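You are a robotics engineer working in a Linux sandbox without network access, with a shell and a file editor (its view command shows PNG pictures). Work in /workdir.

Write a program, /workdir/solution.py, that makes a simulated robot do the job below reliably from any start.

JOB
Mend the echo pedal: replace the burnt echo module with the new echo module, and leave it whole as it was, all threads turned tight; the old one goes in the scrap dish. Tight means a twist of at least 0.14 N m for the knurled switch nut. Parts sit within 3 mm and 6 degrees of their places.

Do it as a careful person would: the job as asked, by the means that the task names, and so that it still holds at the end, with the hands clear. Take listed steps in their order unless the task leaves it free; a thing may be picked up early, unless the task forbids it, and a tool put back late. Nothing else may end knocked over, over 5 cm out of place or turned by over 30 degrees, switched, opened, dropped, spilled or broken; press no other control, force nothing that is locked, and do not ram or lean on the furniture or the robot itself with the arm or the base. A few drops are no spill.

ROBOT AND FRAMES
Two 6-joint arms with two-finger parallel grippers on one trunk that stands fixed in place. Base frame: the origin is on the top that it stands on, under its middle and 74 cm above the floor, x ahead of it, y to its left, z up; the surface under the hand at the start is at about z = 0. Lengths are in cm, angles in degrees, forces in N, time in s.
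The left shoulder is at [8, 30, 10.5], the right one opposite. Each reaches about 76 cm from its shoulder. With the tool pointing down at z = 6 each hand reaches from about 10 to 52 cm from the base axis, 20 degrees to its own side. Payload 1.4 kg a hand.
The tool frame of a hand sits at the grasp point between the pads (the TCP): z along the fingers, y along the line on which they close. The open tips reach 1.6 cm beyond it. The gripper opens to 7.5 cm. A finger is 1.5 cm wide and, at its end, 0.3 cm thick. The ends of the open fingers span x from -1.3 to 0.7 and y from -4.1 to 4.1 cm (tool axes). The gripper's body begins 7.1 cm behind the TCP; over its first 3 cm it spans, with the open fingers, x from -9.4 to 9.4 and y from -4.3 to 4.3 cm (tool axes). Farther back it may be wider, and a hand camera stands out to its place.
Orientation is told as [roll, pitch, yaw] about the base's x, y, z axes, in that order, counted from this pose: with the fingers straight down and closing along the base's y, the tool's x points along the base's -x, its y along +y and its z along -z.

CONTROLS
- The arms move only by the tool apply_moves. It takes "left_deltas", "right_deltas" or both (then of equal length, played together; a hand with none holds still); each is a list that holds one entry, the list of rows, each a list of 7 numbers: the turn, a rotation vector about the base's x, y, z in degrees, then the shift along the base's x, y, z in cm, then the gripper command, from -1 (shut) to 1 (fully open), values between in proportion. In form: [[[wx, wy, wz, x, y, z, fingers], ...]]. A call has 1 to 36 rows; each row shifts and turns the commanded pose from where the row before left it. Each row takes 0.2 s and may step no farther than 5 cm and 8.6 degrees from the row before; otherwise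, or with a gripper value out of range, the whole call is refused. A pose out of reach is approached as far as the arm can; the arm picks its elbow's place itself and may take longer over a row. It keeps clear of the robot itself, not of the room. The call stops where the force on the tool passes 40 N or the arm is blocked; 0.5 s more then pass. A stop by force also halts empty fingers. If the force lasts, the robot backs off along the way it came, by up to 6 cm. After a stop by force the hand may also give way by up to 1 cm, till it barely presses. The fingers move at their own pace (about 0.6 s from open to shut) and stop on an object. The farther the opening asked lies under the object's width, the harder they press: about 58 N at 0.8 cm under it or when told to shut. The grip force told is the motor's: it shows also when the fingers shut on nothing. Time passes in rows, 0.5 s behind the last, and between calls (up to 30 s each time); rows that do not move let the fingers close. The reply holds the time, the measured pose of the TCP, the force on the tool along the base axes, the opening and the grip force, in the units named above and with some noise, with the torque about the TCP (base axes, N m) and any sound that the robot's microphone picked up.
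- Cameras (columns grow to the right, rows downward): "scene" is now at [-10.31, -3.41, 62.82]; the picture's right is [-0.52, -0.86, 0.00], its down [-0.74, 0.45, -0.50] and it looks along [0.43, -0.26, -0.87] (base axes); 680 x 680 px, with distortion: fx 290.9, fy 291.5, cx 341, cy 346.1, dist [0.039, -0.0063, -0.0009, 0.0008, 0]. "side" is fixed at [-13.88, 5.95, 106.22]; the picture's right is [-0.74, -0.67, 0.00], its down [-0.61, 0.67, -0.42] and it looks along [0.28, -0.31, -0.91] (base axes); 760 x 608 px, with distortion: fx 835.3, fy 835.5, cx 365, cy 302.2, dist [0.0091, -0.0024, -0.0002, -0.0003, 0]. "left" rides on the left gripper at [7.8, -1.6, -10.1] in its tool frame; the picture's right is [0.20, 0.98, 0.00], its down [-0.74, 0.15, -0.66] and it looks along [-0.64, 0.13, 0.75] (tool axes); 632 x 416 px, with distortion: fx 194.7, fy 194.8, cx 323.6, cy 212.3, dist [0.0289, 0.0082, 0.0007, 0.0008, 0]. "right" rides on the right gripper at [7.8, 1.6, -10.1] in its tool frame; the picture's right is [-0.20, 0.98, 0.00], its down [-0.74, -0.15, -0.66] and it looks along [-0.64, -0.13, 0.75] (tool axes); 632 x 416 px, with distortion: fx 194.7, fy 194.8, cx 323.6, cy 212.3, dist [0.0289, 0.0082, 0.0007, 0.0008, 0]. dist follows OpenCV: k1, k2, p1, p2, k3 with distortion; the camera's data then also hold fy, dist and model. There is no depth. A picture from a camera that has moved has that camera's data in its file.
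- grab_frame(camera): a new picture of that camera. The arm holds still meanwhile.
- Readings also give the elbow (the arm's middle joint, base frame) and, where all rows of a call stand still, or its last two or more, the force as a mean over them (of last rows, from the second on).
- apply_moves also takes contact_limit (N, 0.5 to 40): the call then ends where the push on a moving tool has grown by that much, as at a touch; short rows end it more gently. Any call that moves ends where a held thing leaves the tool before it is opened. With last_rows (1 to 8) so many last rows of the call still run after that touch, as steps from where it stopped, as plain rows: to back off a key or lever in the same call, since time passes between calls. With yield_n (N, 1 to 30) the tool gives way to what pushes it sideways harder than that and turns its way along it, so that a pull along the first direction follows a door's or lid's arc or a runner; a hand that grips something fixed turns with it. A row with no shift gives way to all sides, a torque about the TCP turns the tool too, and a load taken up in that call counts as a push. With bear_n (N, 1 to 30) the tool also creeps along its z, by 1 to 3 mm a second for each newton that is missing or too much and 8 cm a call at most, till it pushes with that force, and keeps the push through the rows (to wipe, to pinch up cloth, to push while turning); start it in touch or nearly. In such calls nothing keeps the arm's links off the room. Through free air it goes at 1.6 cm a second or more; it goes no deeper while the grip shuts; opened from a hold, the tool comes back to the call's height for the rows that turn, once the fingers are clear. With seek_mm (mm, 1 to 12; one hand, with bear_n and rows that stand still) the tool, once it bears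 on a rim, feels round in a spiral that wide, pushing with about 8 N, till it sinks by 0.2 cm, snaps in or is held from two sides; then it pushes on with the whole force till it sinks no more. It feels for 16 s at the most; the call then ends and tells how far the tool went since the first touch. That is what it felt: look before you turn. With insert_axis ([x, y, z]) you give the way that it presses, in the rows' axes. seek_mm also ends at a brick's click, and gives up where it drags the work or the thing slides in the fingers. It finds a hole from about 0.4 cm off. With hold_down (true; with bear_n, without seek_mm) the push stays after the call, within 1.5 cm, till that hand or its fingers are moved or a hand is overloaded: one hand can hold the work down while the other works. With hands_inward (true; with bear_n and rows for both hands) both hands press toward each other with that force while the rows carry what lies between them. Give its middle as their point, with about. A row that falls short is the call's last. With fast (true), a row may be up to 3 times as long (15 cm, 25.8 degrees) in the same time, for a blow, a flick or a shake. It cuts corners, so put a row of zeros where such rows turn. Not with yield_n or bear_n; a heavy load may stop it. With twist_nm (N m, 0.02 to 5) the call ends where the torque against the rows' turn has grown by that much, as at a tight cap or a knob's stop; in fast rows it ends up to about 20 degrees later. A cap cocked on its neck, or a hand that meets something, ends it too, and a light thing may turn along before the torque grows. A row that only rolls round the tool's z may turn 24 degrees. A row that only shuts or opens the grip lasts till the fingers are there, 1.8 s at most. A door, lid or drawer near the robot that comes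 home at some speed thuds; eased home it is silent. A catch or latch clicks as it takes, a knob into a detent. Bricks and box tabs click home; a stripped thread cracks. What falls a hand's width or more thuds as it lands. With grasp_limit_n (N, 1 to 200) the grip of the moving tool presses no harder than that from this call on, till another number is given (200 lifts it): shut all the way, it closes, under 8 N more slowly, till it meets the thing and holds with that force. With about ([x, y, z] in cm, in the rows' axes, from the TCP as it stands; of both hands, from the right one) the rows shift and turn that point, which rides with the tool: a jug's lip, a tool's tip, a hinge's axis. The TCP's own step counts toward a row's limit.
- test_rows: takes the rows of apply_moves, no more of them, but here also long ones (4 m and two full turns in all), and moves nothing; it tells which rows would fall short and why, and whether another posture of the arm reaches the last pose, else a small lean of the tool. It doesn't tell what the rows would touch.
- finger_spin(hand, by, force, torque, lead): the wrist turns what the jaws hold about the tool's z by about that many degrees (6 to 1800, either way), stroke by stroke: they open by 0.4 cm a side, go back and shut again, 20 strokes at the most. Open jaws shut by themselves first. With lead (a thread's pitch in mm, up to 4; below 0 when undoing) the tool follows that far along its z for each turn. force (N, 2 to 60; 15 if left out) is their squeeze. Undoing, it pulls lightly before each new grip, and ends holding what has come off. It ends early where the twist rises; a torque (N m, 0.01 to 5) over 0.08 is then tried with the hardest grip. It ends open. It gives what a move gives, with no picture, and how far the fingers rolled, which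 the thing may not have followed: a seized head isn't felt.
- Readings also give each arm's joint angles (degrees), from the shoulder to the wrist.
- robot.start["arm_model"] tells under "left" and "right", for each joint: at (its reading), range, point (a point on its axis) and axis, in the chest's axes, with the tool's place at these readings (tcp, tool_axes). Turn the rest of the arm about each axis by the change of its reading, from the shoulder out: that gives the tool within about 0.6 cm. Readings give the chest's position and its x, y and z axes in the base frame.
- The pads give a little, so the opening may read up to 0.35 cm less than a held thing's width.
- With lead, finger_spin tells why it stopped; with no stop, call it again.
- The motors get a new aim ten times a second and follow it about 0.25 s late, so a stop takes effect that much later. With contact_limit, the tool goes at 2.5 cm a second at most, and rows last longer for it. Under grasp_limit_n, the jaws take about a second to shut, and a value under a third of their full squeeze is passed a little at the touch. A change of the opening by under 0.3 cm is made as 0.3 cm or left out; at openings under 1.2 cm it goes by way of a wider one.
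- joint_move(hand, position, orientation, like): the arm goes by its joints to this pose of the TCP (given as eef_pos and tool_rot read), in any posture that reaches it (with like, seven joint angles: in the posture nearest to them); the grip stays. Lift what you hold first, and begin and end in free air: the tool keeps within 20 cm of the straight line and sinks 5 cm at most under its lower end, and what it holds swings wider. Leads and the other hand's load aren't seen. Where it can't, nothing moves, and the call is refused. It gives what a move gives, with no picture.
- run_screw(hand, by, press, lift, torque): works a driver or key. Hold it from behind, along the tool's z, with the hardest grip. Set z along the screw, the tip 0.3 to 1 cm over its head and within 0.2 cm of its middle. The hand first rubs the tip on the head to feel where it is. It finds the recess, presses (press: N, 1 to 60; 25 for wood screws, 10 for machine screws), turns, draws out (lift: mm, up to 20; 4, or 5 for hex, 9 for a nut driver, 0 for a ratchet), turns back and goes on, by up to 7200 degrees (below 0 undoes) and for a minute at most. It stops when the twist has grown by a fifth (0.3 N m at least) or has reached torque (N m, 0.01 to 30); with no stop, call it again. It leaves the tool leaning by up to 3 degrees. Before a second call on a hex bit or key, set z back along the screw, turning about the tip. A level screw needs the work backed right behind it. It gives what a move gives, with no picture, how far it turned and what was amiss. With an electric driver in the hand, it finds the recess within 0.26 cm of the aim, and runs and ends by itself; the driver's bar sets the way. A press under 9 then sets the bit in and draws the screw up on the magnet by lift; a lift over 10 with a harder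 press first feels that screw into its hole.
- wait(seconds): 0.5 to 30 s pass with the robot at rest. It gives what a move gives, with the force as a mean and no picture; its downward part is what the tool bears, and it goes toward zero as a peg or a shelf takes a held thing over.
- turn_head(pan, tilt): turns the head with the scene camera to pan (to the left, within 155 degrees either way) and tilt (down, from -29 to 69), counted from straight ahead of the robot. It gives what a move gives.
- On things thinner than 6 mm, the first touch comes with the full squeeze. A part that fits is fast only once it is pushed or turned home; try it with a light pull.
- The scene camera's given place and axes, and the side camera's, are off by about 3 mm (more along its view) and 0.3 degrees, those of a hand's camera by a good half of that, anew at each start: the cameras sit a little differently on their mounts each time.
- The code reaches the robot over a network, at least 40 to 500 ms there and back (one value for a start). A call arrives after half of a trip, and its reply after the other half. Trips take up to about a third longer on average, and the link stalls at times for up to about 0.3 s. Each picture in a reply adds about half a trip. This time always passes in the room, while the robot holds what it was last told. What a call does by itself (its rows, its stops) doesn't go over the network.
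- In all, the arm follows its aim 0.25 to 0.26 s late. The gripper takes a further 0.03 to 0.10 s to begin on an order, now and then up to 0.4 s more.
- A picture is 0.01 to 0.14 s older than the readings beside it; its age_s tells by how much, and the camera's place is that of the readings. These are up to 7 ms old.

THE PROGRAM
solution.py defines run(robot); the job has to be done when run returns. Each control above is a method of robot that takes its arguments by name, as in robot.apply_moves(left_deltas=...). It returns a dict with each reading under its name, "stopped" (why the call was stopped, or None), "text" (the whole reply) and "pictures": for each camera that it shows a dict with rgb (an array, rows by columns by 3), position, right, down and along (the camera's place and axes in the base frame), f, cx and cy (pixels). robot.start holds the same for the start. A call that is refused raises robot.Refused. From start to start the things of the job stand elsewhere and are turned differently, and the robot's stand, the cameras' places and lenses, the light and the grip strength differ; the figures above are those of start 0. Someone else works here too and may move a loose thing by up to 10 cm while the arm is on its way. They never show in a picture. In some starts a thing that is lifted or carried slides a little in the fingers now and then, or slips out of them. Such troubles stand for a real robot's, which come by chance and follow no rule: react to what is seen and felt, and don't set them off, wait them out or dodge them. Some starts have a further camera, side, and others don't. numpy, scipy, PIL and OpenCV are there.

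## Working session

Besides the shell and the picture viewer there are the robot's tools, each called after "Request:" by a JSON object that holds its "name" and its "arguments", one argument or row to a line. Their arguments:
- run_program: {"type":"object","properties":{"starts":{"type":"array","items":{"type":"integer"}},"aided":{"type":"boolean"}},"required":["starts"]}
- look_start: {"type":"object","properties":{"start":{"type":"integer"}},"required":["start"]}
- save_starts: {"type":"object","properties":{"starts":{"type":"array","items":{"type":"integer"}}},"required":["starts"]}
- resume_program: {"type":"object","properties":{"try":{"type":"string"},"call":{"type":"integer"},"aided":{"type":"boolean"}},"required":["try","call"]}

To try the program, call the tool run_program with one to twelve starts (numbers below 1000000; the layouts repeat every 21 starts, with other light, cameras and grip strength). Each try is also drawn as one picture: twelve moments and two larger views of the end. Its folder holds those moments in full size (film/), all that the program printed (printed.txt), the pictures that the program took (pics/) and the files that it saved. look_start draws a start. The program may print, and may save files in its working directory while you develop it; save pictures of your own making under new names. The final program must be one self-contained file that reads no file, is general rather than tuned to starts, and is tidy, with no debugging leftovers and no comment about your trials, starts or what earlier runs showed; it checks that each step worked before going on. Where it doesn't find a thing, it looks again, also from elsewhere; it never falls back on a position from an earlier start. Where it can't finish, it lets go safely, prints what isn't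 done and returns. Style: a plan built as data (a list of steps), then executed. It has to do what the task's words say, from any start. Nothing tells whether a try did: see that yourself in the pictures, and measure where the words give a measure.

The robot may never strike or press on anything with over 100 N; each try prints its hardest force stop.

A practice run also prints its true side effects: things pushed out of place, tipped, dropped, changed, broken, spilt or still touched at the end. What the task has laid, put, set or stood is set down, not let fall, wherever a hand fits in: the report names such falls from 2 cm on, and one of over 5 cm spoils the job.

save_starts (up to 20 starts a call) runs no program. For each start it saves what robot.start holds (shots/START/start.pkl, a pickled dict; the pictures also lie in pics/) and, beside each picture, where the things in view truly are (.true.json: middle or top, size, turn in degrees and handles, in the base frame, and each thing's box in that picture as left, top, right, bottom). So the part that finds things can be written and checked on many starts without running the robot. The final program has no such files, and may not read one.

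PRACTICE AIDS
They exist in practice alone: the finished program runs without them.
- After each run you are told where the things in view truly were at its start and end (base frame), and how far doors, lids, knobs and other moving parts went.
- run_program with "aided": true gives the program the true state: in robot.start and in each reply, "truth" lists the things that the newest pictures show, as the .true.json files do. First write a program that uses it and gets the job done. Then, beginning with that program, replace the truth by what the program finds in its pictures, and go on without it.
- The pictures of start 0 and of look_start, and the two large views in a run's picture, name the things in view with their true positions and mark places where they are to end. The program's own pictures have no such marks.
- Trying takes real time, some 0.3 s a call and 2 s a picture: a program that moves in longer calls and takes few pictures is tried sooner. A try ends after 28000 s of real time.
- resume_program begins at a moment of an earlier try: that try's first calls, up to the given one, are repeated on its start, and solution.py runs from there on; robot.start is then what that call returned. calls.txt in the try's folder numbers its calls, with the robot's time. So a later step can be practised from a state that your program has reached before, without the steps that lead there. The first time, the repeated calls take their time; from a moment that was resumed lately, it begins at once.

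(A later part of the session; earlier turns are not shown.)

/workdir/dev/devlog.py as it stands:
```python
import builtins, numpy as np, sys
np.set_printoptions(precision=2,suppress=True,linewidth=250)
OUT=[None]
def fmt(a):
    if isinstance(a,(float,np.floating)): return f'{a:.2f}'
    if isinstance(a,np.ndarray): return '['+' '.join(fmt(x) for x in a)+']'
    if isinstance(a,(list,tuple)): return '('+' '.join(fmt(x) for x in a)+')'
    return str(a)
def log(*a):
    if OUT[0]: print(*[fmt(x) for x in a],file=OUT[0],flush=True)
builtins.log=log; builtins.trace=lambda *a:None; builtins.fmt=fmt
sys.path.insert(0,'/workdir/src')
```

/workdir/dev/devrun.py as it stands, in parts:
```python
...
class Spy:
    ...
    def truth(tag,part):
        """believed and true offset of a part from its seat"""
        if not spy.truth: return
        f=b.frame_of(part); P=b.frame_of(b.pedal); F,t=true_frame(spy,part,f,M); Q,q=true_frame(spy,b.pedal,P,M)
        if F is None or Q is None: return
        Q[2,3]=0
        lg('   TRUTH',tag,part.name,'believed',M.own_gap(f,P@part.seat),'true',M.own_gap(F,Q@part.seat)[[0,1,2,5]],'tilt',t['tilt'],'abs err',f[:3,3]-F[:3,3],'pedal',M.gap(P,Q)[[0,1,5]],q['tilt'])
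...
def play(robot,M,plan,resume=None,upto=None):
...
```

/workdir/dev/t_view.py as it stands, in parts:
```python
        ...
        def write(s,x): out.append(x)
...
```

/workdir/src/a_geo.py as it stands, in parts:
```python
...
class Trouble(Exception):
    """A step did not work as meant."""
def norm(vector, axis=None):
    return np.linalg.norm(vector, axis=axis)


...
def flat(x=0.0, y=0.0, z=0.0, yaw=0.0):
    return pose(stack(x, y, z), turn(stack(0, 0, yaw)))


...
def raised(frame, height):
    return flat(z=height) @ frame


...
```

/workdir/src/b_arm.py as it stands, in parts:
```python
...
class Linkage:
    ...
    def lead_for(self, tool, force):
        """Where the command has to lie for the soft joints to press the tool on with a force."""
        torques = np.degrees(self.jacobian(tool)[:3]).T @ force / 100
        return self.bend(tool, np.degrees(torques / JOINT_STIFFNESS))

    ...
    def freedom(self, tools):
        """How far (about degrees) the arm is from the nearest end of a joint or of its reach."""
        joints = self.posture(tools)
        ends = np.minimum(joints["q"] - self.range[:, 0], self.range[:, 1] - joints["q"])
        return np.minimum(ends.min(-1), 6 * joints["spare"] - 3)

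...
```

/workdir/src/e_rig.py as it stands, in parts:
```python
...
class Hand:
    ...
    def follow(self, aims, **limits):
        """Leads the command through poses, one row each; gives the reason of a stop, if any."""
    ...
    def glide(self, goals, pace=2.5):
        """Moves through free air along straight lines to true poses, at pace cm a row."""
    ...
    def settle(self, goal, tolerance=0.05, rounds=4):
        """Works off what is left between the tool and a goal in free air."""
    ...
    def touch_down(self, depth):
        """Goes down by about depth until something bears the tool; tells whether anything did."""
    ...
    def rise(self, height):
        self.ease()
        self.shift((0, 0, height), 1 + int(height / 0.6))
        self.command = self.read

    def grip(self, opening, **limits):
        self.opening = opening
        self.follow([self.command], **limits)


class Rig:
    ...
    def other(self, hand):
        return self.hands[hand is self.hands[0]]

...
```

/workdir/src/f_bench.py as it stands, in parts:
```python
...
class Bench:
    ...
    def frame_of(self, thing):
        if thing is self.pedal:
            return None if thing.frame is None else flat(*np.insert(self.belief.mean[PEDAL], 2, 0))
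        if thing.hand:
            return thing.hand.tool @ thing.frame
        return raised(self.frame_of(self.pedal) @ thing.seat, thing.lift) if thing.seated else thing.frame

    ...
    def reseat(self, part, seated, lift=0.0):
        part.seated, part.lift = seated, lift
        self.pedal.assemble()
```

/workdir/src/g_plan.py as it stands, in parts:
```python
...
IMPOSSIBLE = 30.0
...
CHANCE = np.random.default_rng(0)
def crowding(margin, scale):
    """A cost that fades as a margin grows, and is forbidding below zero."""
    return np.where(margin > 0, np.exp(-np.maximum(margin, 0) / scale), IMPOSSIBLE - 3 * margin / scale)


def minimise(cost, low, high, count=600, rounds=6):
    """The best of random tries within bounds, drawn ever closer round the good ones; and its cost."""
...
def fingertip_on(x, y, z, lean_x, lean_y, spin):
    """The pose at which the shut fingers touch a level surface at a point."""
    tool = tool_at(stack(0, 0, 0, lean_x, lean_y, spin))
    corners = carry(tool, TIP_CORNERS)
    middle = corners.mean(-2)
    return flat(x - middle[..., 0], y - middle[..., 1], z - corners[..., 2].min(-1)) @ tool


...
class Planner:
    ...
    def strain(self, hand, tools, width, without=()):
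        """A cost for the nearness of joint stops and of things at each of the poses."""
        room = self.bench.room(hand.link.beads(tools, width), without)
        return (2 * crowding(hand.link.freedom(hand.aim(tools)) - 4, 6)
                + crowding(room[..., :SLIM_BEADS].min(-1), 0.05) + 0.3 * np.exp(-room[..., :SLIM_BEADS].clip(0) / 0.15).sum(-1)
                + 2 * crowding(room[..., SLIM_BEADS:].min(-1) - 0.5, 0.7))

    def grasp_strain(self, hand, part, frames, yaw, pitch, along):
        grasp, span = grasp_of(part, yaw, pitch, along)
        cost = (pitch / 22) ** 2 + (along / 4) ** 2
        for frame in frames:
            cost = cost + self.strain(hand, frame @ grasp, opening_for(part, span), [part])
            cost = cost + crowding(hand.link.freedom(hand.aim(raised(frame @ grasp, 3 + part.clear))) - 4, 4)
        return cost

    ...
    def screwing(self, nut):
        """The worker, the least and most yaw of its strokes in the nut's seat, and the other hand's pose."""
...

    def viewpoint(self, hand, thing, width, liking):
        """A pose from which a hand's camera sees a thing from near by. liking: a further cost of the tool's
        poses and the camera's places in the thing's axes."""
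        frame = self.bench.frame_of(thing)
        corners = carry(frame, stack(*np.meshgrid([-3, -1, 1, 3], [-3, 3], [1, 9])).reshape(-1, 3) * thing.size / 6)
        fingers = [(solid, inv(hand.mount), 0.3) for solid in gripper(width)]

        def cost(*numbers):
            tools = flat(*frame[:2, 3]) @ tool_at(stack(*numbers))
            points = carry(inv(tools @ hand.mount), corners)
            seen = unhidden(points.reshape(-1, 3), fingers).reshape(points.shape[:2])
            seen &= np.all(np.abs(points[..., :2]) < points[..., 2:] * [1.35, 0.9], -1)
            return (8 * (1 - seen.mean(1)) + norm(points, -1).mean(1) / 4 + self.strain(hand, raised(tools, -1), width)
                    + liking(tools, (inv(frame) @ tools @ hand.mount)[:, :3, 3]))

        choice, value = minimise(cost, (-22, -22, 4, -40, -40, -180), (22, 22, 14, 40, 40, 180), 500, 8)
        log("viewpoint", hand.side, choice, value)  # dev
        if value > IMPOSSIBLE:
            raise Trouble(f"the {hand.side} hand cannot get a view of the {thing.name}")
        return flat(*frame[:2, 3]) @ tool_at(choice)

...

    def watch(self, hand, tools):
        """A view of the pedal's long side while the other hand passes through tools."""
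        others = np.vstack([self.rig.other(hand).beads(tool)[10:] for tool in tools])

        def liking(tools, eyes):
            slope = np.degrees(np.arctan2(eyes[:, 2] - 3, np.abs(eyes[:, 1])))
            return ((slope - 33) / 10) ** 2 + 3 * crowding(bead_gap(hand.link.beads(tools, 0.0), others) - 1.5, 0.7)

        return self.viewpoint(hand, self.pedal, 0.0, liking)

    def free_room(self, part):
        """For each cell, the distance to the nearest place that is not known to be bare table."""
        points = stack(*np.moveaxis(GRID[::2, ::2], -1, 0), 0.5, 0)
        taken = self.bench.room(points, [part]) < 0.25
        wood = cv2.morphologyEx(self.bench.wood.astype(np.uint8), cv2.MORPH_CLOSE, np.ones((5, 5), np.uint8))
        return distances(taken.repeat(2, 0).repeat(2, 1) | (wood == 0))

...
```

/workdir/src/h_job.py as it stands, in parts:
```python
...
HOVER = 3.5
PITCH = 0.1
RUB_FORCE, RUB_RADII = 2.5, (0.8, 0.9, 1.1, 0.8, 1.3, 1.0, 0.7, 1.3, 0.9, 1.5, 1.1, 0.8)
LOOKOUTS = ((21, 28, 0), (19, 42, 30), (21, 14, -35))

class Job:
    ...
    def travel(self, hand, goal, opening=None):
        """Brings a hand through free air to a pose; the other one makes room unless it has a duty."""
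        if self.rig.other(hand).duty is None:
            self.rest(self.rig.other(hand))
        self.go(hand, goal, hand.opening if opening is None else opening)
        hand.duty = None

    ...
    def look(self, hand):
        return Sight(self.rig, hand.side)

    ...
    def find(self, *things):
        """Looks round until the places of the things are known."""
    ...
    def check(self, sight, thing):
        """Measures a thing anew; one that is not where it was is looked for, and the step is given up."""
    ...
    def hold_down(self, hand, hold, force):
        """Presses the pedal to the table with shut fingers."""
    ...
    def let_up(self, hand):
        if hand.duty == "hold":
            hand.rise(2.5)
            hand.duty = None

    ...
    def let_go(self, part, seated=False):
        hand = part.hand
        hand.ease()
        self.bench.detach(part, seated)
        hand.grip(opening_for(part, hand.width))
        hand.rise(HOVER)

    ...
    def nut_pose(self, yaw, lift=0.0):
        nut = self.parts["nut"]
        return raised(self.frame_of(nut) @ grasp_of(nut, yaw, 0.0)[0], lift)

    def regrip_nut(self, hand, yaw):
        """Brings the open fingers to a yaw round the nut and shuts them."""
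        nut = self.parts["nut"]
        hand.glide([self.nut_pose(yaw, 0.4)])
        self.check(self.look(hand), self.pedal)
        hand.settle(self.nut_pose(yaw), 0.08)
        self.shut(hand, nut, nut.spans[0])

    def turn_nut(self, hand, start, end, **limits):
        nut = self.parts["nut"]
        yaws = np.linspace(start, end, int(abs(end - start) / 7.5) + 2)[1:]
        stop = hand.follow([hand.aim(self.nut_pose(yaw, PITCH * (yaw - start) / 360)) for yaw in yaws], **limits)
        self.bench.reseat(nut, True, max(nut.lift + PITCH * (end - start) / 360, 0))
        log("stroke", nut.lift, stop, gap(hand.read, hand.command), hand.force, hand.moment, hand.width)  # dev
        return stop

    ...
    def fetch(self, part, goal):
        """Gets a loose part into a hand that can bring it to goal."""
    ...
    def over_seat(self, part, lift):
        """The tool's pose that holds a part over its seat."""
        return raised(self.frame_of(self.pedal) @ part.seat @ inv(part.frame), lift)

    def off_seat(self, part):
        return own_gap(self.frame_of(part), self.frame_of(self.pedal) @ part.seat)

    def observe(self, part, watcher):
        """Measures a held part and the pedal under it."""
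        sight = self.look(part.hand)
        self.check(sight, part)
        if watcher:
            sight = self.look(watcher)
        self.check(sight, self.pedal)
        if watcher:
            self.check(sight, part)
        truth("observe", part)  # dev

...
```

Request:
{"name": "resume_program", "arguments": {
  "try": "025_start8",
  "call": 401,
  "aided": true
}}

```text
start 8: the program ran to its end; ended at 784 s after 54 calls; force stops 1, the hardest at 41 N; side effects: ep base is still touched; ep module is still touched; picture: runs/030_start8/film.png
truly, at the start (base frame, cm): echo pedal base middle [24.3, -7.7, 2.7], turned -77.0 degrees; echo pedal cover middle [24.3, -7.6, 2.2], turned -77.0 degrees; new echo module middle [14.2, 10.8, 1.3], turned -95.0 degrees; knurled switch nut middle [25.8, -13.8, 4.1], turned -77.0 degrees; pedal knob middle [22.9, -1.6, 4.6], turned -77.0 degrees; pedal knob middle [23.6, -4.7, 4.6], turned -77.0 degrees; pedal knob middle [24.4, -7.8, 4.6], turned -77.0 degrees; scrap dish top [22.5, -40.2, 0.4], turned -106.0 degrees; patch lead middle [34.7, 33.7, 0.7]; power plug middle [46.7, 31.6, 0.9], turned -90.0 degrees; power plug middle [46.7, 35.6, 0.9], turned -90.0 degrees; power plug middle [46.7, 38.8, 0.9], turned -90.0 degrees; patch lead middle [34.7, 40.9, 0.7]; patch plug middle [24.8, 31.6, 1.1], turned -90.0 degrees; patch lead tray middle [31.2, 40.8, 0.5], turned -90.0 degrees; power plug middle [46.7, 42.8, 0.9], turned -90.0 degrees
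truly, at the end (base frame, cm): echo pedal base middle [24.1, -7.8, 2.7], turned -77.0 degrees; echo pedal cover middle [23.3, -24.6, 1.6], turned -168.0 degrees; new echo module middle [24.8, -10.8, 2.2], turned -77.0 degrees; knurled switch nut middle [17.3, -19.4, 0.5], turned -44.0 degrees; pedal knob middle [26.8, 5.8, 0.8], turned -54.0 degrees; pedal knob middle [15.5, -6.6, 0.8], turned -59.0 degrees; pedal knob middle [15.5, -13.1, 0.8], turned -78.0 degrees; burnt echo module middle [21.0, -39.8, 1.3], turned 70.0 degrees; scrap dish top [22.5, -40.2, 0.4], turned -106.0 degrees; patch plug middle [24.8, 42.8, 1.1], turned -90.0 degrees; patch plug middle [24.8, 46.0, 1.1], turned -90.0 degrees; patch plug middle [24.8, 38.8, 1.1], turned -90.0 degrees; patch plug middle [24.8, 50.0, 1.1], turned -90.0 degrees; patch plug middle [24.8, 35.6, 1.1], turned -90.0 degrees; echo pedal leaflet middle [43.1, -11.3, 13.3], turned -87.0 degrees; patch lead tray middle [31.2, 40.8, 0.5], turned -90.0 degrees
FAILED 16 exp ['new module'] Trouble('the right hand was stopped: stopped in row 19 (right hand): the force on the tool passed its limit at 41 N (the readings are from after the stop); the commanded pose is now the measured one')
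```

```bash
cd /workdir; cut -c1-210 runs/030_start8/out.txt | grep -v -E " (settled|route|touch|measure) "
```

```text
401 STATE 401 step 16 t 0
401 == exp new module
402    TRUTH observe new module believed [0.07 0.03 0.89 -0.24 0.27 -0.19] true [0.20 0.06 1.00 0.00] tilt 1 abs err [0.30 0.87 -0.11] pedal [0.26 0.72 2.03] 0
405    TRUTH observe new module believed [0.02 -0.02 1.19 0.17 -0.05 0.16] true [0.08 -0.02 1.30 0.00] tilt 2 abs err [0.34 0.80 -0.11] pedal [0.25 0.72 2.03] 0
414    TRUTH observe new module believed [-0.10 0.05 -0.01 0.29 0.17 0.09] true [-0.02 0.01 0.10 0.00] tilt 2 abs err [0.30 0.83 -0.11] pedal [0.17 0.71 2.07] 0
414 borne [-0.10 0.05 -0.01 0.29 0.17 0.09] [-0.40 0.30 6.20]
415 pressed 28 [-0.80 0.46 25.10] [-0.09 -0.41 -0.55 -1.33 0.12 -0.10] 
417    TRUTH loaded new module believed [-0.04 -0.33 -0.53 -1.22 0.18 -0.06] true [-0.02 0.01 0.00 0.00] tilt 1 abs err [-0.05 0.67 -0.53] pedal [0.17 0.71 2.07] 0
417 [-0.72 0.38 25.27] 
420    TRUTH observe new module believed [-0.10 0.01 -0.06 -0.35 0.42 -0.16] true [-0.02 0.01 0.00 0.00] tilt 1 abs err [0.27 0.82 -0.06] pedal [0.17 0.71 2.10] 0
421 pull 0.31 [0.40 0.80 -1.10] 
422    TRUTH observe new module believed [-0.01 -0.04 0.26 -0.66 0.23 -0.19] true [0.08 -0.02 0.40 0.00] tilt 2 abs err [0.24 0.82 -0.14] pedal [0.18 0.72 2.10] 0
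427    TRUTH observe new module believed [-0.09 0.05 0.01 -0.34 0.50 -0.14] true [-0.02 0.01 0.10 0.00] tilt 1 abs err [0.31 0.83 -0.09] pedal [0.17 0.72 2.14] 0
427 borne [-0.09 0.05 0.01 -0.34 0.50 -0.14] [0.30 1.80 6.60]
428 pressed 33 [-1.65 -0.68 29.28] [-0.01 -0.44 -0.65 -1.98 0.31 -0.41] 
430    TRUTH loaded new module believed [0.06 -0.38 -0.60 -1.88 0.33 -0.37] true [-0.02 0.01 0.00 0.00] tilt 1 abs err [-0.07 0.57 -0.60] pedal [0.17 0.72 2.14] 0
430 [-1.84 -0.45 28.96] 
431    !! apply_moves (heard: snap)
433    TRUTH observe new module believed [-0.09 0.02 -0.07 -0.69 1.04 -0.38] true [-0.02 0.01 0.10 0.00] tilt 1 abs err [0.29 0.82 -0.17] pedal [0.18 0.72 2.15] 0
434    !! apply_moves (heard: pop)
434 pull 0.34 [-1.40 -1.00 -2.50] heard: snapheard: pop
435    TRUTH observe new module believed [-0.03 -0.05 0.30 -1.09 0.78 -0.22] true [0.08 -0.02 0.40 0.00] tilt 1 abs err [0.33 0.93 -0.10] pedal [0.28 0.81 2.15] 0
440    TRUTH observe new module believed [-0.08 0.03 0.01 -0.86 0.99 -0.18] true [0.00 0.10 0.10 0.00] tilt 1 abs err [0.30 0.90 -0.09] pedal [0.29 0.81 2.15] 0
440 borne [-0.08 0.03 0.01 -0.86 0.99 -0.18] [-0.60 1.00 4.50]
441    !! apply_moves (heard: snap)
441 pressed 38 [-2.72 1.10 35.48] [-0.01 -0.49 -0.65 -2.40 0.59 -0.16] heard: snap
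443    TRUTH loaded new module believed [0.08 -0.38 -0.61 -2.31 0.67 -0.11] true [0.00 0.10 0.00 0.00] tilt 1 abs err [-0.06 0.64 -0.61] pedal [0.29 0.81 2.15] 0
443 [-2.69 0.90 34.26] heard: snap
444    !! apply_moves (heard: pop)
446    TRUTH observe new module believed [-0.04 0.01 0.05 -1.38 1.40 -0.11] true [0.00 0.10 0.10 0.00] tilt 1 abs err [0.30 0.85 -0.05] pedal [0.29 0.80 2.14] 0
447 pull 0.42 [-1.30 -0.20 -1.80] heard: snapheard: pop
448    TRUTH observe new module believed [0.01 -0.06 0.47 -1.89 1.27 -0.10] true [0.08 -0.02 0.50 0.00] tilt 2 abs err [0.35 0.88 -0.03] pedal [0.29 0.79 2.18] 0
454    TRUTH observe new module believed [-0.08 0.02 0.01 -1.55 1.52 -0.09] true [-0.02 0.01 0.10 0.00] tilt 1 abs err [0.30 0.89 -0.09] pedal [0.19 0.80 2.21] 0
454 borne [-0.08 0.02 0.01 -1.55 1.52 -0.09] [0.10 0.60 8.60]
455    !! apply_moves (heard: snap stopped in row 19 (right hand): the force on the tool passed its limit at 41 N (the readings are from after the stop); the commanded pose is now the measured one)
455 Traceback (most recent call last):
  File "/workdir/dev/devrun.py", line 64, in play
    try: getattr(job,action)(*args)
         ~~~~~~~~~~~~~~~~~~~^^^^^^^
  File "solution.py", line 12, in exp
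    hand.press(f); log('pressed',f,hand.force,self.off_seat(part),self.rig.heard)
    ~~~~~~~~~~^^^
  File "/workdir/src/e_rig.py", line 157, in press
    self.follow([self.link.lead_for(self.read, -f * UP) for f in [*np.arange(3, force, 2.5), force, force, force]])
    ~~~~~~~~~~~^^^^^^^^^^^^^^^^^^^^^^^^^^^^^^^^^^^^^^^^^^^^^^^^^^^^^^^^^^^^^^^^^^^^^^^^^^^^^^^^^^^^^^^^^^^^^^^^^^^^
  File "/workdir/src/e_rig.py", line 115, in follow
    raise Trouble(f"the {self.side} hand was stopped: {reply['stopped'] or 'out of reach'}")
a_geo.Trouble: the right hand was stopped: stopped in row 19 (right hand): the force on the tool passed its limit at 41 N (the readings are from after the stop); the commanded pose is now the measured one
```

```bash
cd /workdir; python - <<'EOF'
s=open('src/g_plan.py').read()
i=s.index('    def watch(self, hand, tools):'); j=s.index('    def free_room(self, part):')
s=s[:i]+s[j:]
s=s.replace('''    def viewpoint(self''','''    def pushing(self, part):
        """The hand, and its pose in the pedal's axes, for pushing on the top of a seated part."""
        def push(*lean):
            return fingertip_on(part.seat[0, 3], 0, part.seat[2, 3] + part.size[2], *lean)

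        def cost(hand, *lean):
            tools = self.bench.frame_of(self.pedal) @ push(*lean)
            lifted = crowding(hand.link.freedom(hand.aim(raised(tools, 4))) - 4, 4)
            return self.strain(hand, raised(tools, 0.1), 0.3, [part]) + lifted + (np.hypot(*lean[:2]) / 12) ** 2

        hand, lean = self.best_hand(cost, (-35, -35, -180), (35, 35, 180))
        if hand is None:
            raise Trouble(f"no hand can push on the {part.name}")
        return hand, push(*lean)

    def viewpoint(self''')
s=s.replace('''    def grasp_strain(self''','''    def best_hand(self, cost, low, high, count=200, rounds=4):
        """The hand and the numbers that suit a cost best; no hand if nothing does."""
        options = [(*minimise(lambda *a: cost(hand, *a), low, high, count, rounds), hand) for hand in self.rig.hands]
        choice, value, hand = min(options, key=lambda option: option[1])
        log("best", hand.side, choice, value)  # dev
        return hand if value < IMPOSSIBLE else None, choice

    def grasp_strain(self''')
open('src/g_plan.py','w').write(s)

s=open('src/h_job.py').read()
i=s.index('    def observe(self, part, watcher):')
s=s[:i]+'''    def observe(self, part, pedal_too):
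        """Measures a held part and the pedal under it."""
        sight = self.look(part.hand)
        self.check(sight, part)
        if pedal_too:
            self.check(sight, self.pedal)
        truth("observe", part)  # dev

    def line_up(self, part):
        """Brings a held part just over its seat. A wide one hides the pedal, so it first waits beside it."""
        hand, wide = part.hand, part.size[0] > 4
        above = self.over_seat(part, part.clear + 1.3)
        beside = [flat(*self.frame_of(self.pedal)[:2, 1] * side) @ above for side in (-7, 7)]
        self.travel(hand, min(beside, key=lambda tool: self.planner.strain(hand, tool, hand.width)) if wide else above)
        self.observe(part, True)
        if wide:
            hand.glide([self.over_seat(part, part.clear + 1.3)], 1.2)
        for lift in (part.clear + 0.6, part.entry + 0.3):
            hand.settle(self.over_seat(part, lift), 0.06, 2)
            self.observe(part, not wide)
        hand.settle(self.over_seat(part, part.entry + 0.3), 0.06, 2)

    def rub(self, part, radius):
        """Rubs a held part lightly on what bears it, in a spiral that narrows toward its seat."""
        hand, share = part.hand, np.arange(1, 37) / 36
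        size, angles = np.minimum(9 * share, (1 - share) / 0.89), 28 * share + CHANCE.uniform(0, 2 * np.pi)
        spiral = flat(radius * size * np.cos(angles), radius * size * np.sin(angles), self.off_seat(part)[2],
                      2.5 * (part.size[0] > 4) * size * np.sin(1.5 * angles))
        aims = hand.aim(self.frame_of(self.pedal) @ part.seat @ spiral @ inv(part.frame))
        hand.follow([hand.link.lead_for(aim, -RUB_FORCE * UP) for aim in aims])

    def work_in(self, part, depth):
        """Lowers a held part until it is within depth of its seat, rubbing it over whatever stops it."""
        for radius in RUB_RADII:
            part.hand.touch_down(0.0)
            self.observe(part, part.size[0] < 4)
            off = self.off_seat(part)
            log("borne", off, part.hand.force)  # dev
            if norm(off[:2]) > 0.55:
                break
            if off[2] < depth:
                return
            self.rub(part, radius)
        part.hand.rise(part.clear + 1.3 - off[2])
        raise Trouble(f"the {part.name} does not go onto its seat")

    def fit(self, name, depth):
        part = self.parts[name]
        if part.seated:
            return
        self.find(self.pedal)
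        if not part.hand:
            self.fetch(part, self.frame_of(self.pedal) @ part.seat)
        hand = part.hand
        self.check(self.look(hand), part)
        self.line_up(part)
        self.work_in(part, depth)
        self.let_go(part, True)
        self.check(self.look(hand), self.pedal)
        truth("released", part)  # dev

    def push_home(self, name):
        part = self.parts[name]
        self.find(self.pedal)
        hand, push = self.planner.pushing(part)
        for force in PUSH_FORCES:
            self.rig.heard = ""
            self.hold_down(hand, push, force)
            self.let_up(hand)
            self.look(hand); truth("pushed", part)  # dev
            if self.rig.heard.rfind("snap") > self.rig.heard.rfind("pop"):
                return
        raise Trouble(f"the {name} does not snap home")
'''
s=s.replace('RUB_FORCE, RUB_RADII = 2.5, (0.8, 0.9, 1.1, 0.8, 1.3, 1.0, 0.7, 1.3, 0.9, 1.5, 1.1, 0.8)\n','RUB_FORCE, RUB_RADII = 2.5, (0.8, 0.9, 1.1, 0.8, 1.3, 1.0, 0.7, 1.3)\nPUSH_FORCES = (26, 32, 37)\n')
open('src/h_job.py','w').write(s)
EOF
cat > solution.py <<'EOF'
import sys; sys.path.insert(0,'/workdir/dev')
import devrun
import h_job as M
PLAN=[None]*16+[("fit","new module",0.25),("push_home","new module"),("fit","cover",0.3),("fit","nut",0.9)]
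def run(robot): devrun.play(robot,M,PLAN,'/workdir/runs/025_start8/state401.pkl')
EOF
python -c "import solution"
```

```text
(no output)
```

Request:
{"name": "resume_program", "arguments": {
  "try": "025_start8",
  "call": 401,
  "aided": true
}}

```text
start 8: the program ran to its end; ended at 838 s after 104 calls; force stops 0; side effects: none; picture: runs/031_start8/film.png
truly, at the start (base frame, cm): echo pedal base middle [24.3, -7.7, 2.7], turned -77.0 degrees; echo pedal cover middle [24.3, -7.6, 2.2], turned -77.0 degrees; new echo module middle [14.2, 10.8, 1.3], turned -95.0 degrees; knurled switch nut middle [25.8, -13.8, 4.1], turned -77.0 degrees; pedal knob middle [22.9, -1.6, 4.6], turned -77.0 degrees; pedal knob middle [23.6, -4.7, 4.6], turned -77.0 degrees; pedal knob middle [24.4, -7.8, 4.6], turned -77.0 degrees; scrap dish top [22.5, -40.2, 0.4], turned -106.0 degrees; patch lead middle [34.7, 33.7, 0.7]; power plug middle [46.7, 31.6, 0.9], turned -90.0 degrees; power plug middle [46.7, 35.6, 0.9], turned -90.0 degrees; power plug middle [46.7, 38.8, 0.9], turned -90.0 degrees; patch lead middle [34.7, 40.9, 0.7]; patch plug middle [24.8, 31.6, 1.1], turned -90.0 degrees; patch lead tray middle [31.2, 40.8, 0.5], turned -90.0 degrees; power plug middle [46.7, 42.8, 0.9], turned -90.0 degrees
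truly, at the end (base frame, cm): echo pedal base middle [24.1, -7.7, 2.7], turned -78.0 degrees; echo pedal cover middle [24.1, -7.6, 2.2], turned -78.0 degrees; knurled switch nut middle [25.4, -13.8, 4.7], turned -30.0 degrees; pedal knob middle [26.8, 5.8, 0.8], turned -54.0 degrees; pedal knob middle [15.5, -6.6, 0.8], turned -59.0 degrees; pedal knob middle [15.5, -13.1, 0.8], turned -78.0 degrees; burnt echo module middle [21.0, -39.8, 1.3], turned 70.0 degrees; scrap dish top [22.5, -40.2, 0.4], turned -106.0 degrees; patch plug middle [24.8, 42.8, 1.1], turned -90.0 degrees; patch plug middle [24.8, 46.0, 1.1], turned -90.0 degrees; patch plug middle [24.8, 38.8, 1.1], turned -90.0 degrees; patch plug middle [24.8, 50.0, 1.1], turned -90.0 degrees; patch plug middle [24.8, 35.6, 1.1], turned -90.0 degrees; echo pedal leaflet middle [43.1, -11.3, 13.3], turned -87.0 degrees; patch lead tray middle [31.2, 40.8, 0.5], turned -90.0 degrees; patch plug middle [24.8, 31.6, 1.1], turned -90.0 degrees
done 837.1
```

```bash
cd /workdir; cut -c1-210 runs/031_start8/out.txt | grep -v -E " (settled|route|touch) "
```

```text
401 STATE 401 step 16 t 0
401 == fit new module 0.25
402 measure right new module 0.93 53 0.04 [-0.00 0.00 0.00 -0.07 0.13 -0.03] [0.08 0.05 0.08 0.72 0.88 0.87]
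404 measure right new module 0.90 53 0.01 [-0.00 -0.00 -0.00 -0.02 0.05 0.04] [0.08 0.05 0.08 0.76 0.85 0.86]
404 measure right pedal 0.79 334 0.30 [0.01 -0.04 0.00 -0.09 0.01 0.12] [0.13 0.16 0.11 0.37 0.32 0.29]
404    TRUTH observe new module believed [0.05 0.05 1.66 -0.06 -0.13 0.14] true [0.20 0.06 1.80 0.00] tilt 2 abs err [0.33 0.88 -0.14] pedal [0.26 0.71 2.04] 0
407 measure right new module 0.92 53 0.01 [-0.00 0.00 -0.00 -0.02 0.05 0.00] [0.08 0.05 0.07 0.78 0.83 0.86]
407 measure right pedal 0.74 334 1.09 [-0.06 -0.03 0.00 0.00 0.04 0.10] [0.09 0.10 0.07 0.29 0.25 0.27]
407    TRUTH observe new module believed [0.07 -0.01 1.34 -0.01 -0.05 0.06] true [0.20 0.06 1.50 0.00] tilt 2 abs err [0.27 0.86 -0.16] pedal [0.25 0.72 2.04] 0
410 measure right new module 0.96 53 0.02 [0.00 0.00 0.01 0.04 0.07 -0.00] [0.08 0.05 0.07 0.81 0.81 0.85]
410 measure right pedal 0.72 334 0.09 [-0.01 -0.01 -0.01 -0.02 -0.00 -0.02] [0.08 0.10 0.08 0.29 0.25 0.26]
410    TRUTH observe new module believed [-0.05 0.01 0.96 0.12 0.19 0.02] true [0.10 0.08 1.10 0.00] tilt 2 abs err [0.26 0.87 -0.14] pedal [0.25 0.72 2.03] 0
418 measure right new module 0.98 38 0.03 [0.01 -0.00 0.00 0.03 -0.07 0.04] [0.07 0.05 0.07 0.83 0.79 0.85]
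418 measure right pedal 0.70 305 2.10 [0.07 0.06 -0.03 -0.03 0.00 -0.04] [0.11 0.13 0.10 0.32 0.26 0.25]
418    TRUTH observe new module believed [-0.10 0.05 0.00 0.16 0.08 0.11] true [-0.02 0.01 0.10 0.00] tilt 2 abs err [0.29 0.83 -0.10] pedal [0.17 0.71 2.06] 0
418 borne [-0.10 0.05 0.00 0.16 0.08 0.11] [1.00 0.90 5.10]
422 measure right pedal 0.76 465 2.03 [0.07 0.03 -0.00 -0.06 -0.14 0.01] [0.16 0.22 0.17 0.45 0.34 0.25]
422    TRUTH released new module believed [0.00 0.00 0.00 0.00 0.00 0.00] true [-0.02 0.01 0.10 0.00] tilt 0 abs err [0.29 0.72 -0.10] pedal [0.18 0.71 2.09] 0
422 STATE 422 step 17 t 733.80
422 == push_home new module
422 best right [0.33 1.39 180.00] 0.16
424 measure right pedal 0.87 366 0.88 [0.07 -0.05 0.04 -0.12 -0.21 0.10] [0.22 0.24 0.17 0.46 0.40 0.40]
427 measure right pedal 0.83 327 0.51 [-0.02 -0.06 -0.03 -0.13 -0.09 0.07] [0.16 0.20 0.16 0.42 0.36 0.33]
431    !! apply_moves (heard: snap)
431 holding right [-1.00 0.57 24.67] [-0.16 0.01 -0.09 -0.49 1.00 -0.25]
434    TRUTH pushed new module believed [0.00 0.00 0.00 0.00 0.00 0.00] true [-0.02 0.01 0.00 0.00] tilt 0 abs err [0.29 0.74 0.00] pedal [0.18 0.73 2.09] 0
434 STATE 434 step 18 t 750.60
434 == fit cover 0.30
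434 grasp cover right [180.00 -3.80 -0.07] 0.19
436 measure right cover 0.93 243 0.38 [0.12 0.14 -0.07 0.13 -0.37 -0.38] [0.60 0.54 0.19 0.43 0.72 8.05]
439 measure right cover 0.94 243 0.70 [0.05 -0.04 -0.03 0.16 -0.21 0.07] [0.25 0.08 0.13 0.42 0.53 0.58]
444 measure right cover 0.94 243 0.27 [0.01 -0.01 -0.02 0.12 -0.09 -0.04] [0.20 0.08 0.11 0.41 0.46 0.59]
445 shut cover 5.77 5.80
447 measure right cover 0.91 210 0.75 [0.03 0.01 -0.04 0.11 -0.14 0.15] [0.11 0.05 0.05 0.60 1.06 1.05]
449 measure right cover 0.87 207 0.10 [-0.00 0.01 -0.00 0.09 0.07 -0.01] [0.04 0.04 0.04 0.56 0.39 0.37]
449 measure right pedal 0.71 259 1.95 [-0.11 0.03 0.27 0.34 0.32 -0.17] [0.35 0.28 0.24 0.49 0.55 0.69]
449    TRUTH observe cover believed [0.03 -7.05 6.10 -0.38 -0.12 0.02] true [0.01 -7.08 6.05 0.00] tilt 0 abs err [0.26 0.45 0.05] pedal [0.16 0.71 2.04] 0
453 measure right cover 0.91 210 0.16 [-0.00 -0.01 -0.00 -0.20 -0.01 0.01] [0.04 0.04 0.04 0.58 0.38 0.36]
453    TRUTH observe cover believed [0.11 0.02 5.27 -0.40 -0.21 0.07] true [-0.02 -0.10 5.25 0.00] tilt 0 abs err [0.31 0.61 0.02] pedal [0.16 0.71 2.04] 0
456 measure right cover 0.94 210 0.14 [-0.00 0.01 -0.01 0.19 0.04 0.01] [0.04 0.05 0.04 0.59 0.38 0.36]
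456    TRUTH observe cover believed [0.03 -0.00 2.26 0.08 0.22 0.12] true [-0.02 -0.10 2.25 0.00] tilt 0 abs err [0.26 0.69 0.01] pedal [0.16 0.71 2.04] 0
467 measure right cover 0.90 184 0.03 [0.00 -0.00 -0.00 -0.07 -0.01 -0.04] [0.04 0.05 0.04 0.59 0.37 0.36]
467    TRUTH observe cover believed [0.03 0.16 0.05 0.10 0.14 -0.04] true [-0.10 0.02 0.05 0.00] tilt 0 abs err [0.32 0.63 -0.00] pedal [0.16 0.71 2.04] 0
467 borne [0.03 0.16 0.05 0.10 0.14 -0.04] [2.10 1.80 4.00]
471 measure right pedal 0.83 258 1.30 [0.07 0.18 0.04 0.16 0.20 -0.04] [0.26 0.27 0.23 0.52 0.48 0.58]
471    TRUTH released cover believed [0.00 0.00 0.00 0.00 0.00 0.00] true [-0.10 0.02 0.05 0.00] tilt 0 abs err [0.15 0.60 -0.05] pedal [0.15 0.70 2.04] 0
471 STATE 471 step 19 t 798.10
471 == fit nut 0.90
471 grasp nut right [115.41 -7.66 0.00] 0.70
473 measure right nut 0.97 45 0.30 [0.17 -0.19 -0.09 -0.24 -0.18 0.12] [0.56 0.57 0.20 0.62 0.58 8.05]
476 measure right nut 0.83 45 0.81 [-0.02 -0.08 -0.01 -0.00 -0.06 -0.06] [0.18 0.23 0.17 0.60 0.56 8.04]
481 measure right nut 0.81 45 0.05 [-0.00 -0.01 0.03 0.07 0.05 -0.08] [0.15 0.19 0.15 0.58 0.55 8.05]
482 shut nut 1.93 2.15
484 measure right nut 1.00 33 0.29 [0.01 -0.03 0.06 0.37 0.16 0.03] [0.08 0.14 0.12 1.10 0.74 8.11]
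486 measure right nut 0.92 33 0.10 [0.00 -0.02 0.02 0.18 0.07 0.02] [0.06 0.10 0.11 1.08 0.77 8.12]
486 measure right pedal 0.90 230 0.54 [0.12 -0.10 -0.09 -0.11 -0.18 -0.20] [0.26 0.34 0.26 0.64 0.44 0.61]
486    TRUTH observe nut believed [0.08 -0.19 3.03 0.15 -0.07 0.25] true [0.03 -0.13 3.05 48.00] tilt 1 abs err [0.30 0.68 -0.02] pedal [0.14 0.69 1.93] 0
489 measure right nut 0.86 33 0.10 [0.00 -0.02 0.03 0.17 0.06 0.01] [0.06 0.10 0.11 1.07 0.81 8.12]
489 measure right pedal 0.88 226 0.06 [0.00 -0.01 -0.02 0.01 -0.02 -0.01] [0.08 0.14 0.10 0.37 0.26 0.26]
489    TRUTH observe nut believed [0.06 0.03 2.26 0.19 -0.02 0.17] true [-0.02 0.09 2.25 47.00] tilt 1 abs err [0.30 0.66 0.01] pedal [0.14 0.69 1.91] 0
492 measure right nut 0.87 33 0.04 [0.01 -0.01 0.02 0.09 0.04 0.01] [0.06 0.10 0.10 1.06 0.85 8.12]
492 measure right pedal 0.88 223 0.16 [-0.02 -0.00 -0.01 0.03 -0.03 0.00] [0.07 0.10 0.08 0.31 0.24 0.27]
492    TRUTH observe nut believed [0.00 0.09 1.89 0.20 0.01 -0.04] true [-0.09 0.21 1.85 47.00] tilt 1 abs err [0.25 0.63 0.04] pedal [0.13 0.69 1.90] 0
501 measure right nut 0.90 30 0.46 [0.02 -0.02 -0.02 0.00 0.02 -0.00] [0.06 0.10 0.10 1.06 0.89 8.13]
501 measure right pedal 0.89 207 2.66 [-0.02 -0.03 -0.05 -0.23 0.10 -0.25] [0.10 0.18 0.11 0.38 0.27 0.24]
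501    TRUTH observe nut believed [0.07 -0.06 0.65 0.10 0.32 -0.01] true [-0.04 0.10 0.65 48.00] tilt 1 abs err [0.31 0.63 0.00] pedal [0.14 0.70 2.84] 1
501 borne [0.07 -0.06 0.65 0.10 0.32 -0.01] [0.60 0.80 4.20]
505 measure right pedal 0.80 274 0.60 [0.04 -0.07 -0.02 -0.00 -0.03 -0.09] [0.13 0.26 0.17 0.49 0.29 0.23]
505    TRUTH released nut believed [0.00 0.00 0.00 0.00 0.00 0.00] true [-0.06 0.00 0.55 48.00] tilt 0 abs err [0.43 0.70 -0.55] pedal [0.13 0.69 2.76] 0
505 STATE 505 step 20 t 837.10
```

```bash
cd /workdir; cat > solution.py <<'EOF'
import sys; sys.path.insert(0,'/workdir/dev')
import devrun, builtins
import h_job as M
from h_job import *
def exp(self,name):
    nut=self.parts[name]; self.bench.reseat(nut,True,0.58)
    hand, low, high, hold = self.planner.screwing(nut)
    self.hold_down(self.rig.other(hand), hold, 18)
    self.travel(hand, self.nut_pose(high, HOVER), 3.5)
    self.check(self.look(hand), self.pedal)
    for k in range(10):
        self.regrip_nut(hand,high); truth('stroke',nut)
        self.turn_nut(hand,high,low); hand.grip(3.5)
    self.low,self.high,self.side=float(low),float(high),self.rig.hands.index(hand)
def exp2(self,name):
    nut=self.parts[name]; hand=self.rig.hands[self.side]
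    for k in range(6):
        self.regrip_nut(hand,self.high); truth('stroke',nut)
        yaws=np.linspace(self.high,self.low,12)
        for a,b in zip(yaws,yaws[1:]):
            self.turn_nut(hand,a,b)
            if abs(gap(hand.read,hand.command)[5])>3: self.look(hand); truth('end',nut); return
        hand.grip(3.5)
Job.exp=exp; Job.exp2=exp2
PLAN=[None]*20+[("exp","nut"),("exp2","nut")]
def run(robot): devrun.play(robot,M,PLAN,'/workdir/runs/031_start8/state505.pkl')
EOF
python -c "import solution"
```

```text
(no output)
```

Request:
{"name": "resume_program", "arguments": {
  "try": "031_start8",
  "call": 505,
  "aided": true
}}

```text
start 8: the program ran to its end; ended at 1170 s after 200 calls; force stops 0; side effects: ep cover is still touched; picture: runs/032_start8/film.png
truly, at the start (base frame, cm): echo pedal base middle [24.3, -7.7, 2.7], turned -77.0 degrees; echo pedal cover middle [24.3, -7.6, 2.2], turned -77.0 degrees; new echo module middle [14.2, 10.8, 1.3], turned -95.0 degrees; knurled switch nut middle [25.8, -13.8, 4.1], turned -77.0 degrees; pedal knob middle [22.9, -1.6, 4.6], turned -77.0 degrees; pedal knob middle [23.6, -4.7, 4.6], turned -77.0 degrees; pedal knob middle [24.4, -7.8, 4.6], turned -77.0 degrees; scrap dish top [22.5, -40.2, 0.4], turned -106.0 degrees; patch lead middle [34.7, 33.7, 0.7]; power plug middle [46.7, 31.6, 0.9], turned -90.0 degrees; power plug middle [46.7, 35.6, 0.9], turned -90.0 degrees; power plug middle [46.7, 38.8, 0.9], turned -90.0 degrees; patch lead middle [34.7, 40.9, 0.7]; patch plug middle [24.8, 31.6, 1.1], turned -90.0 degrees; patch lead tray middle [31.2, 40.8, 0.5], turned -90.0 degrees; power plug middle [46.7, 42.8, 0.9], turned -90.0 degrees
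truly, at the end (base frame, cm): echo pedal base middle [24.0, -7.8, 2.7], turned -79.0 degrees; echo pedal cover middle [24.1, -7.7, 2.1], turned -79.0 degrees; knurled switch nut middle [25.2, -13.9, 4.1], turned -44.0 degrees; pedal knob middle [26.8, 5.8, 0.8], turned -54.0 degrees; pedal knob middle [15.5, -6.6, 0.8], turned -59.0 degrees; pedal knob middle [15.5, -13.1, 0.8], turned -78.0 degrees; burnt echo module middle [21.0, -39.8, 1.3], turned 70.0 degrees; scrap dish top [22.5, -40.2, 0.4], turned -106.0 degrees; spares dish middle [14.6, 10.7, 0.7], turned -95.0 degrees; echo pedal leaflet middle [43.1, -11.3, 13.3], turned -87.0 degrees; scrap dish middle [22.5, -40.2, 0.7], turned -106.0 degrees; patch plug middle [24.8, 31.6, 1.1], turned -90.0 degrees; patch plug middle [24.8, 35.6, 1.1], turned -90.0 degrees; patch lead middle [34.7, 33.7, 0.7]; patch plug middle [24.8, 38.8, 1.1], turned -90.0 degrees; power plug middle [46.7, 31.6, 0.9], turned -90.0 degrees
done 1170.3
```

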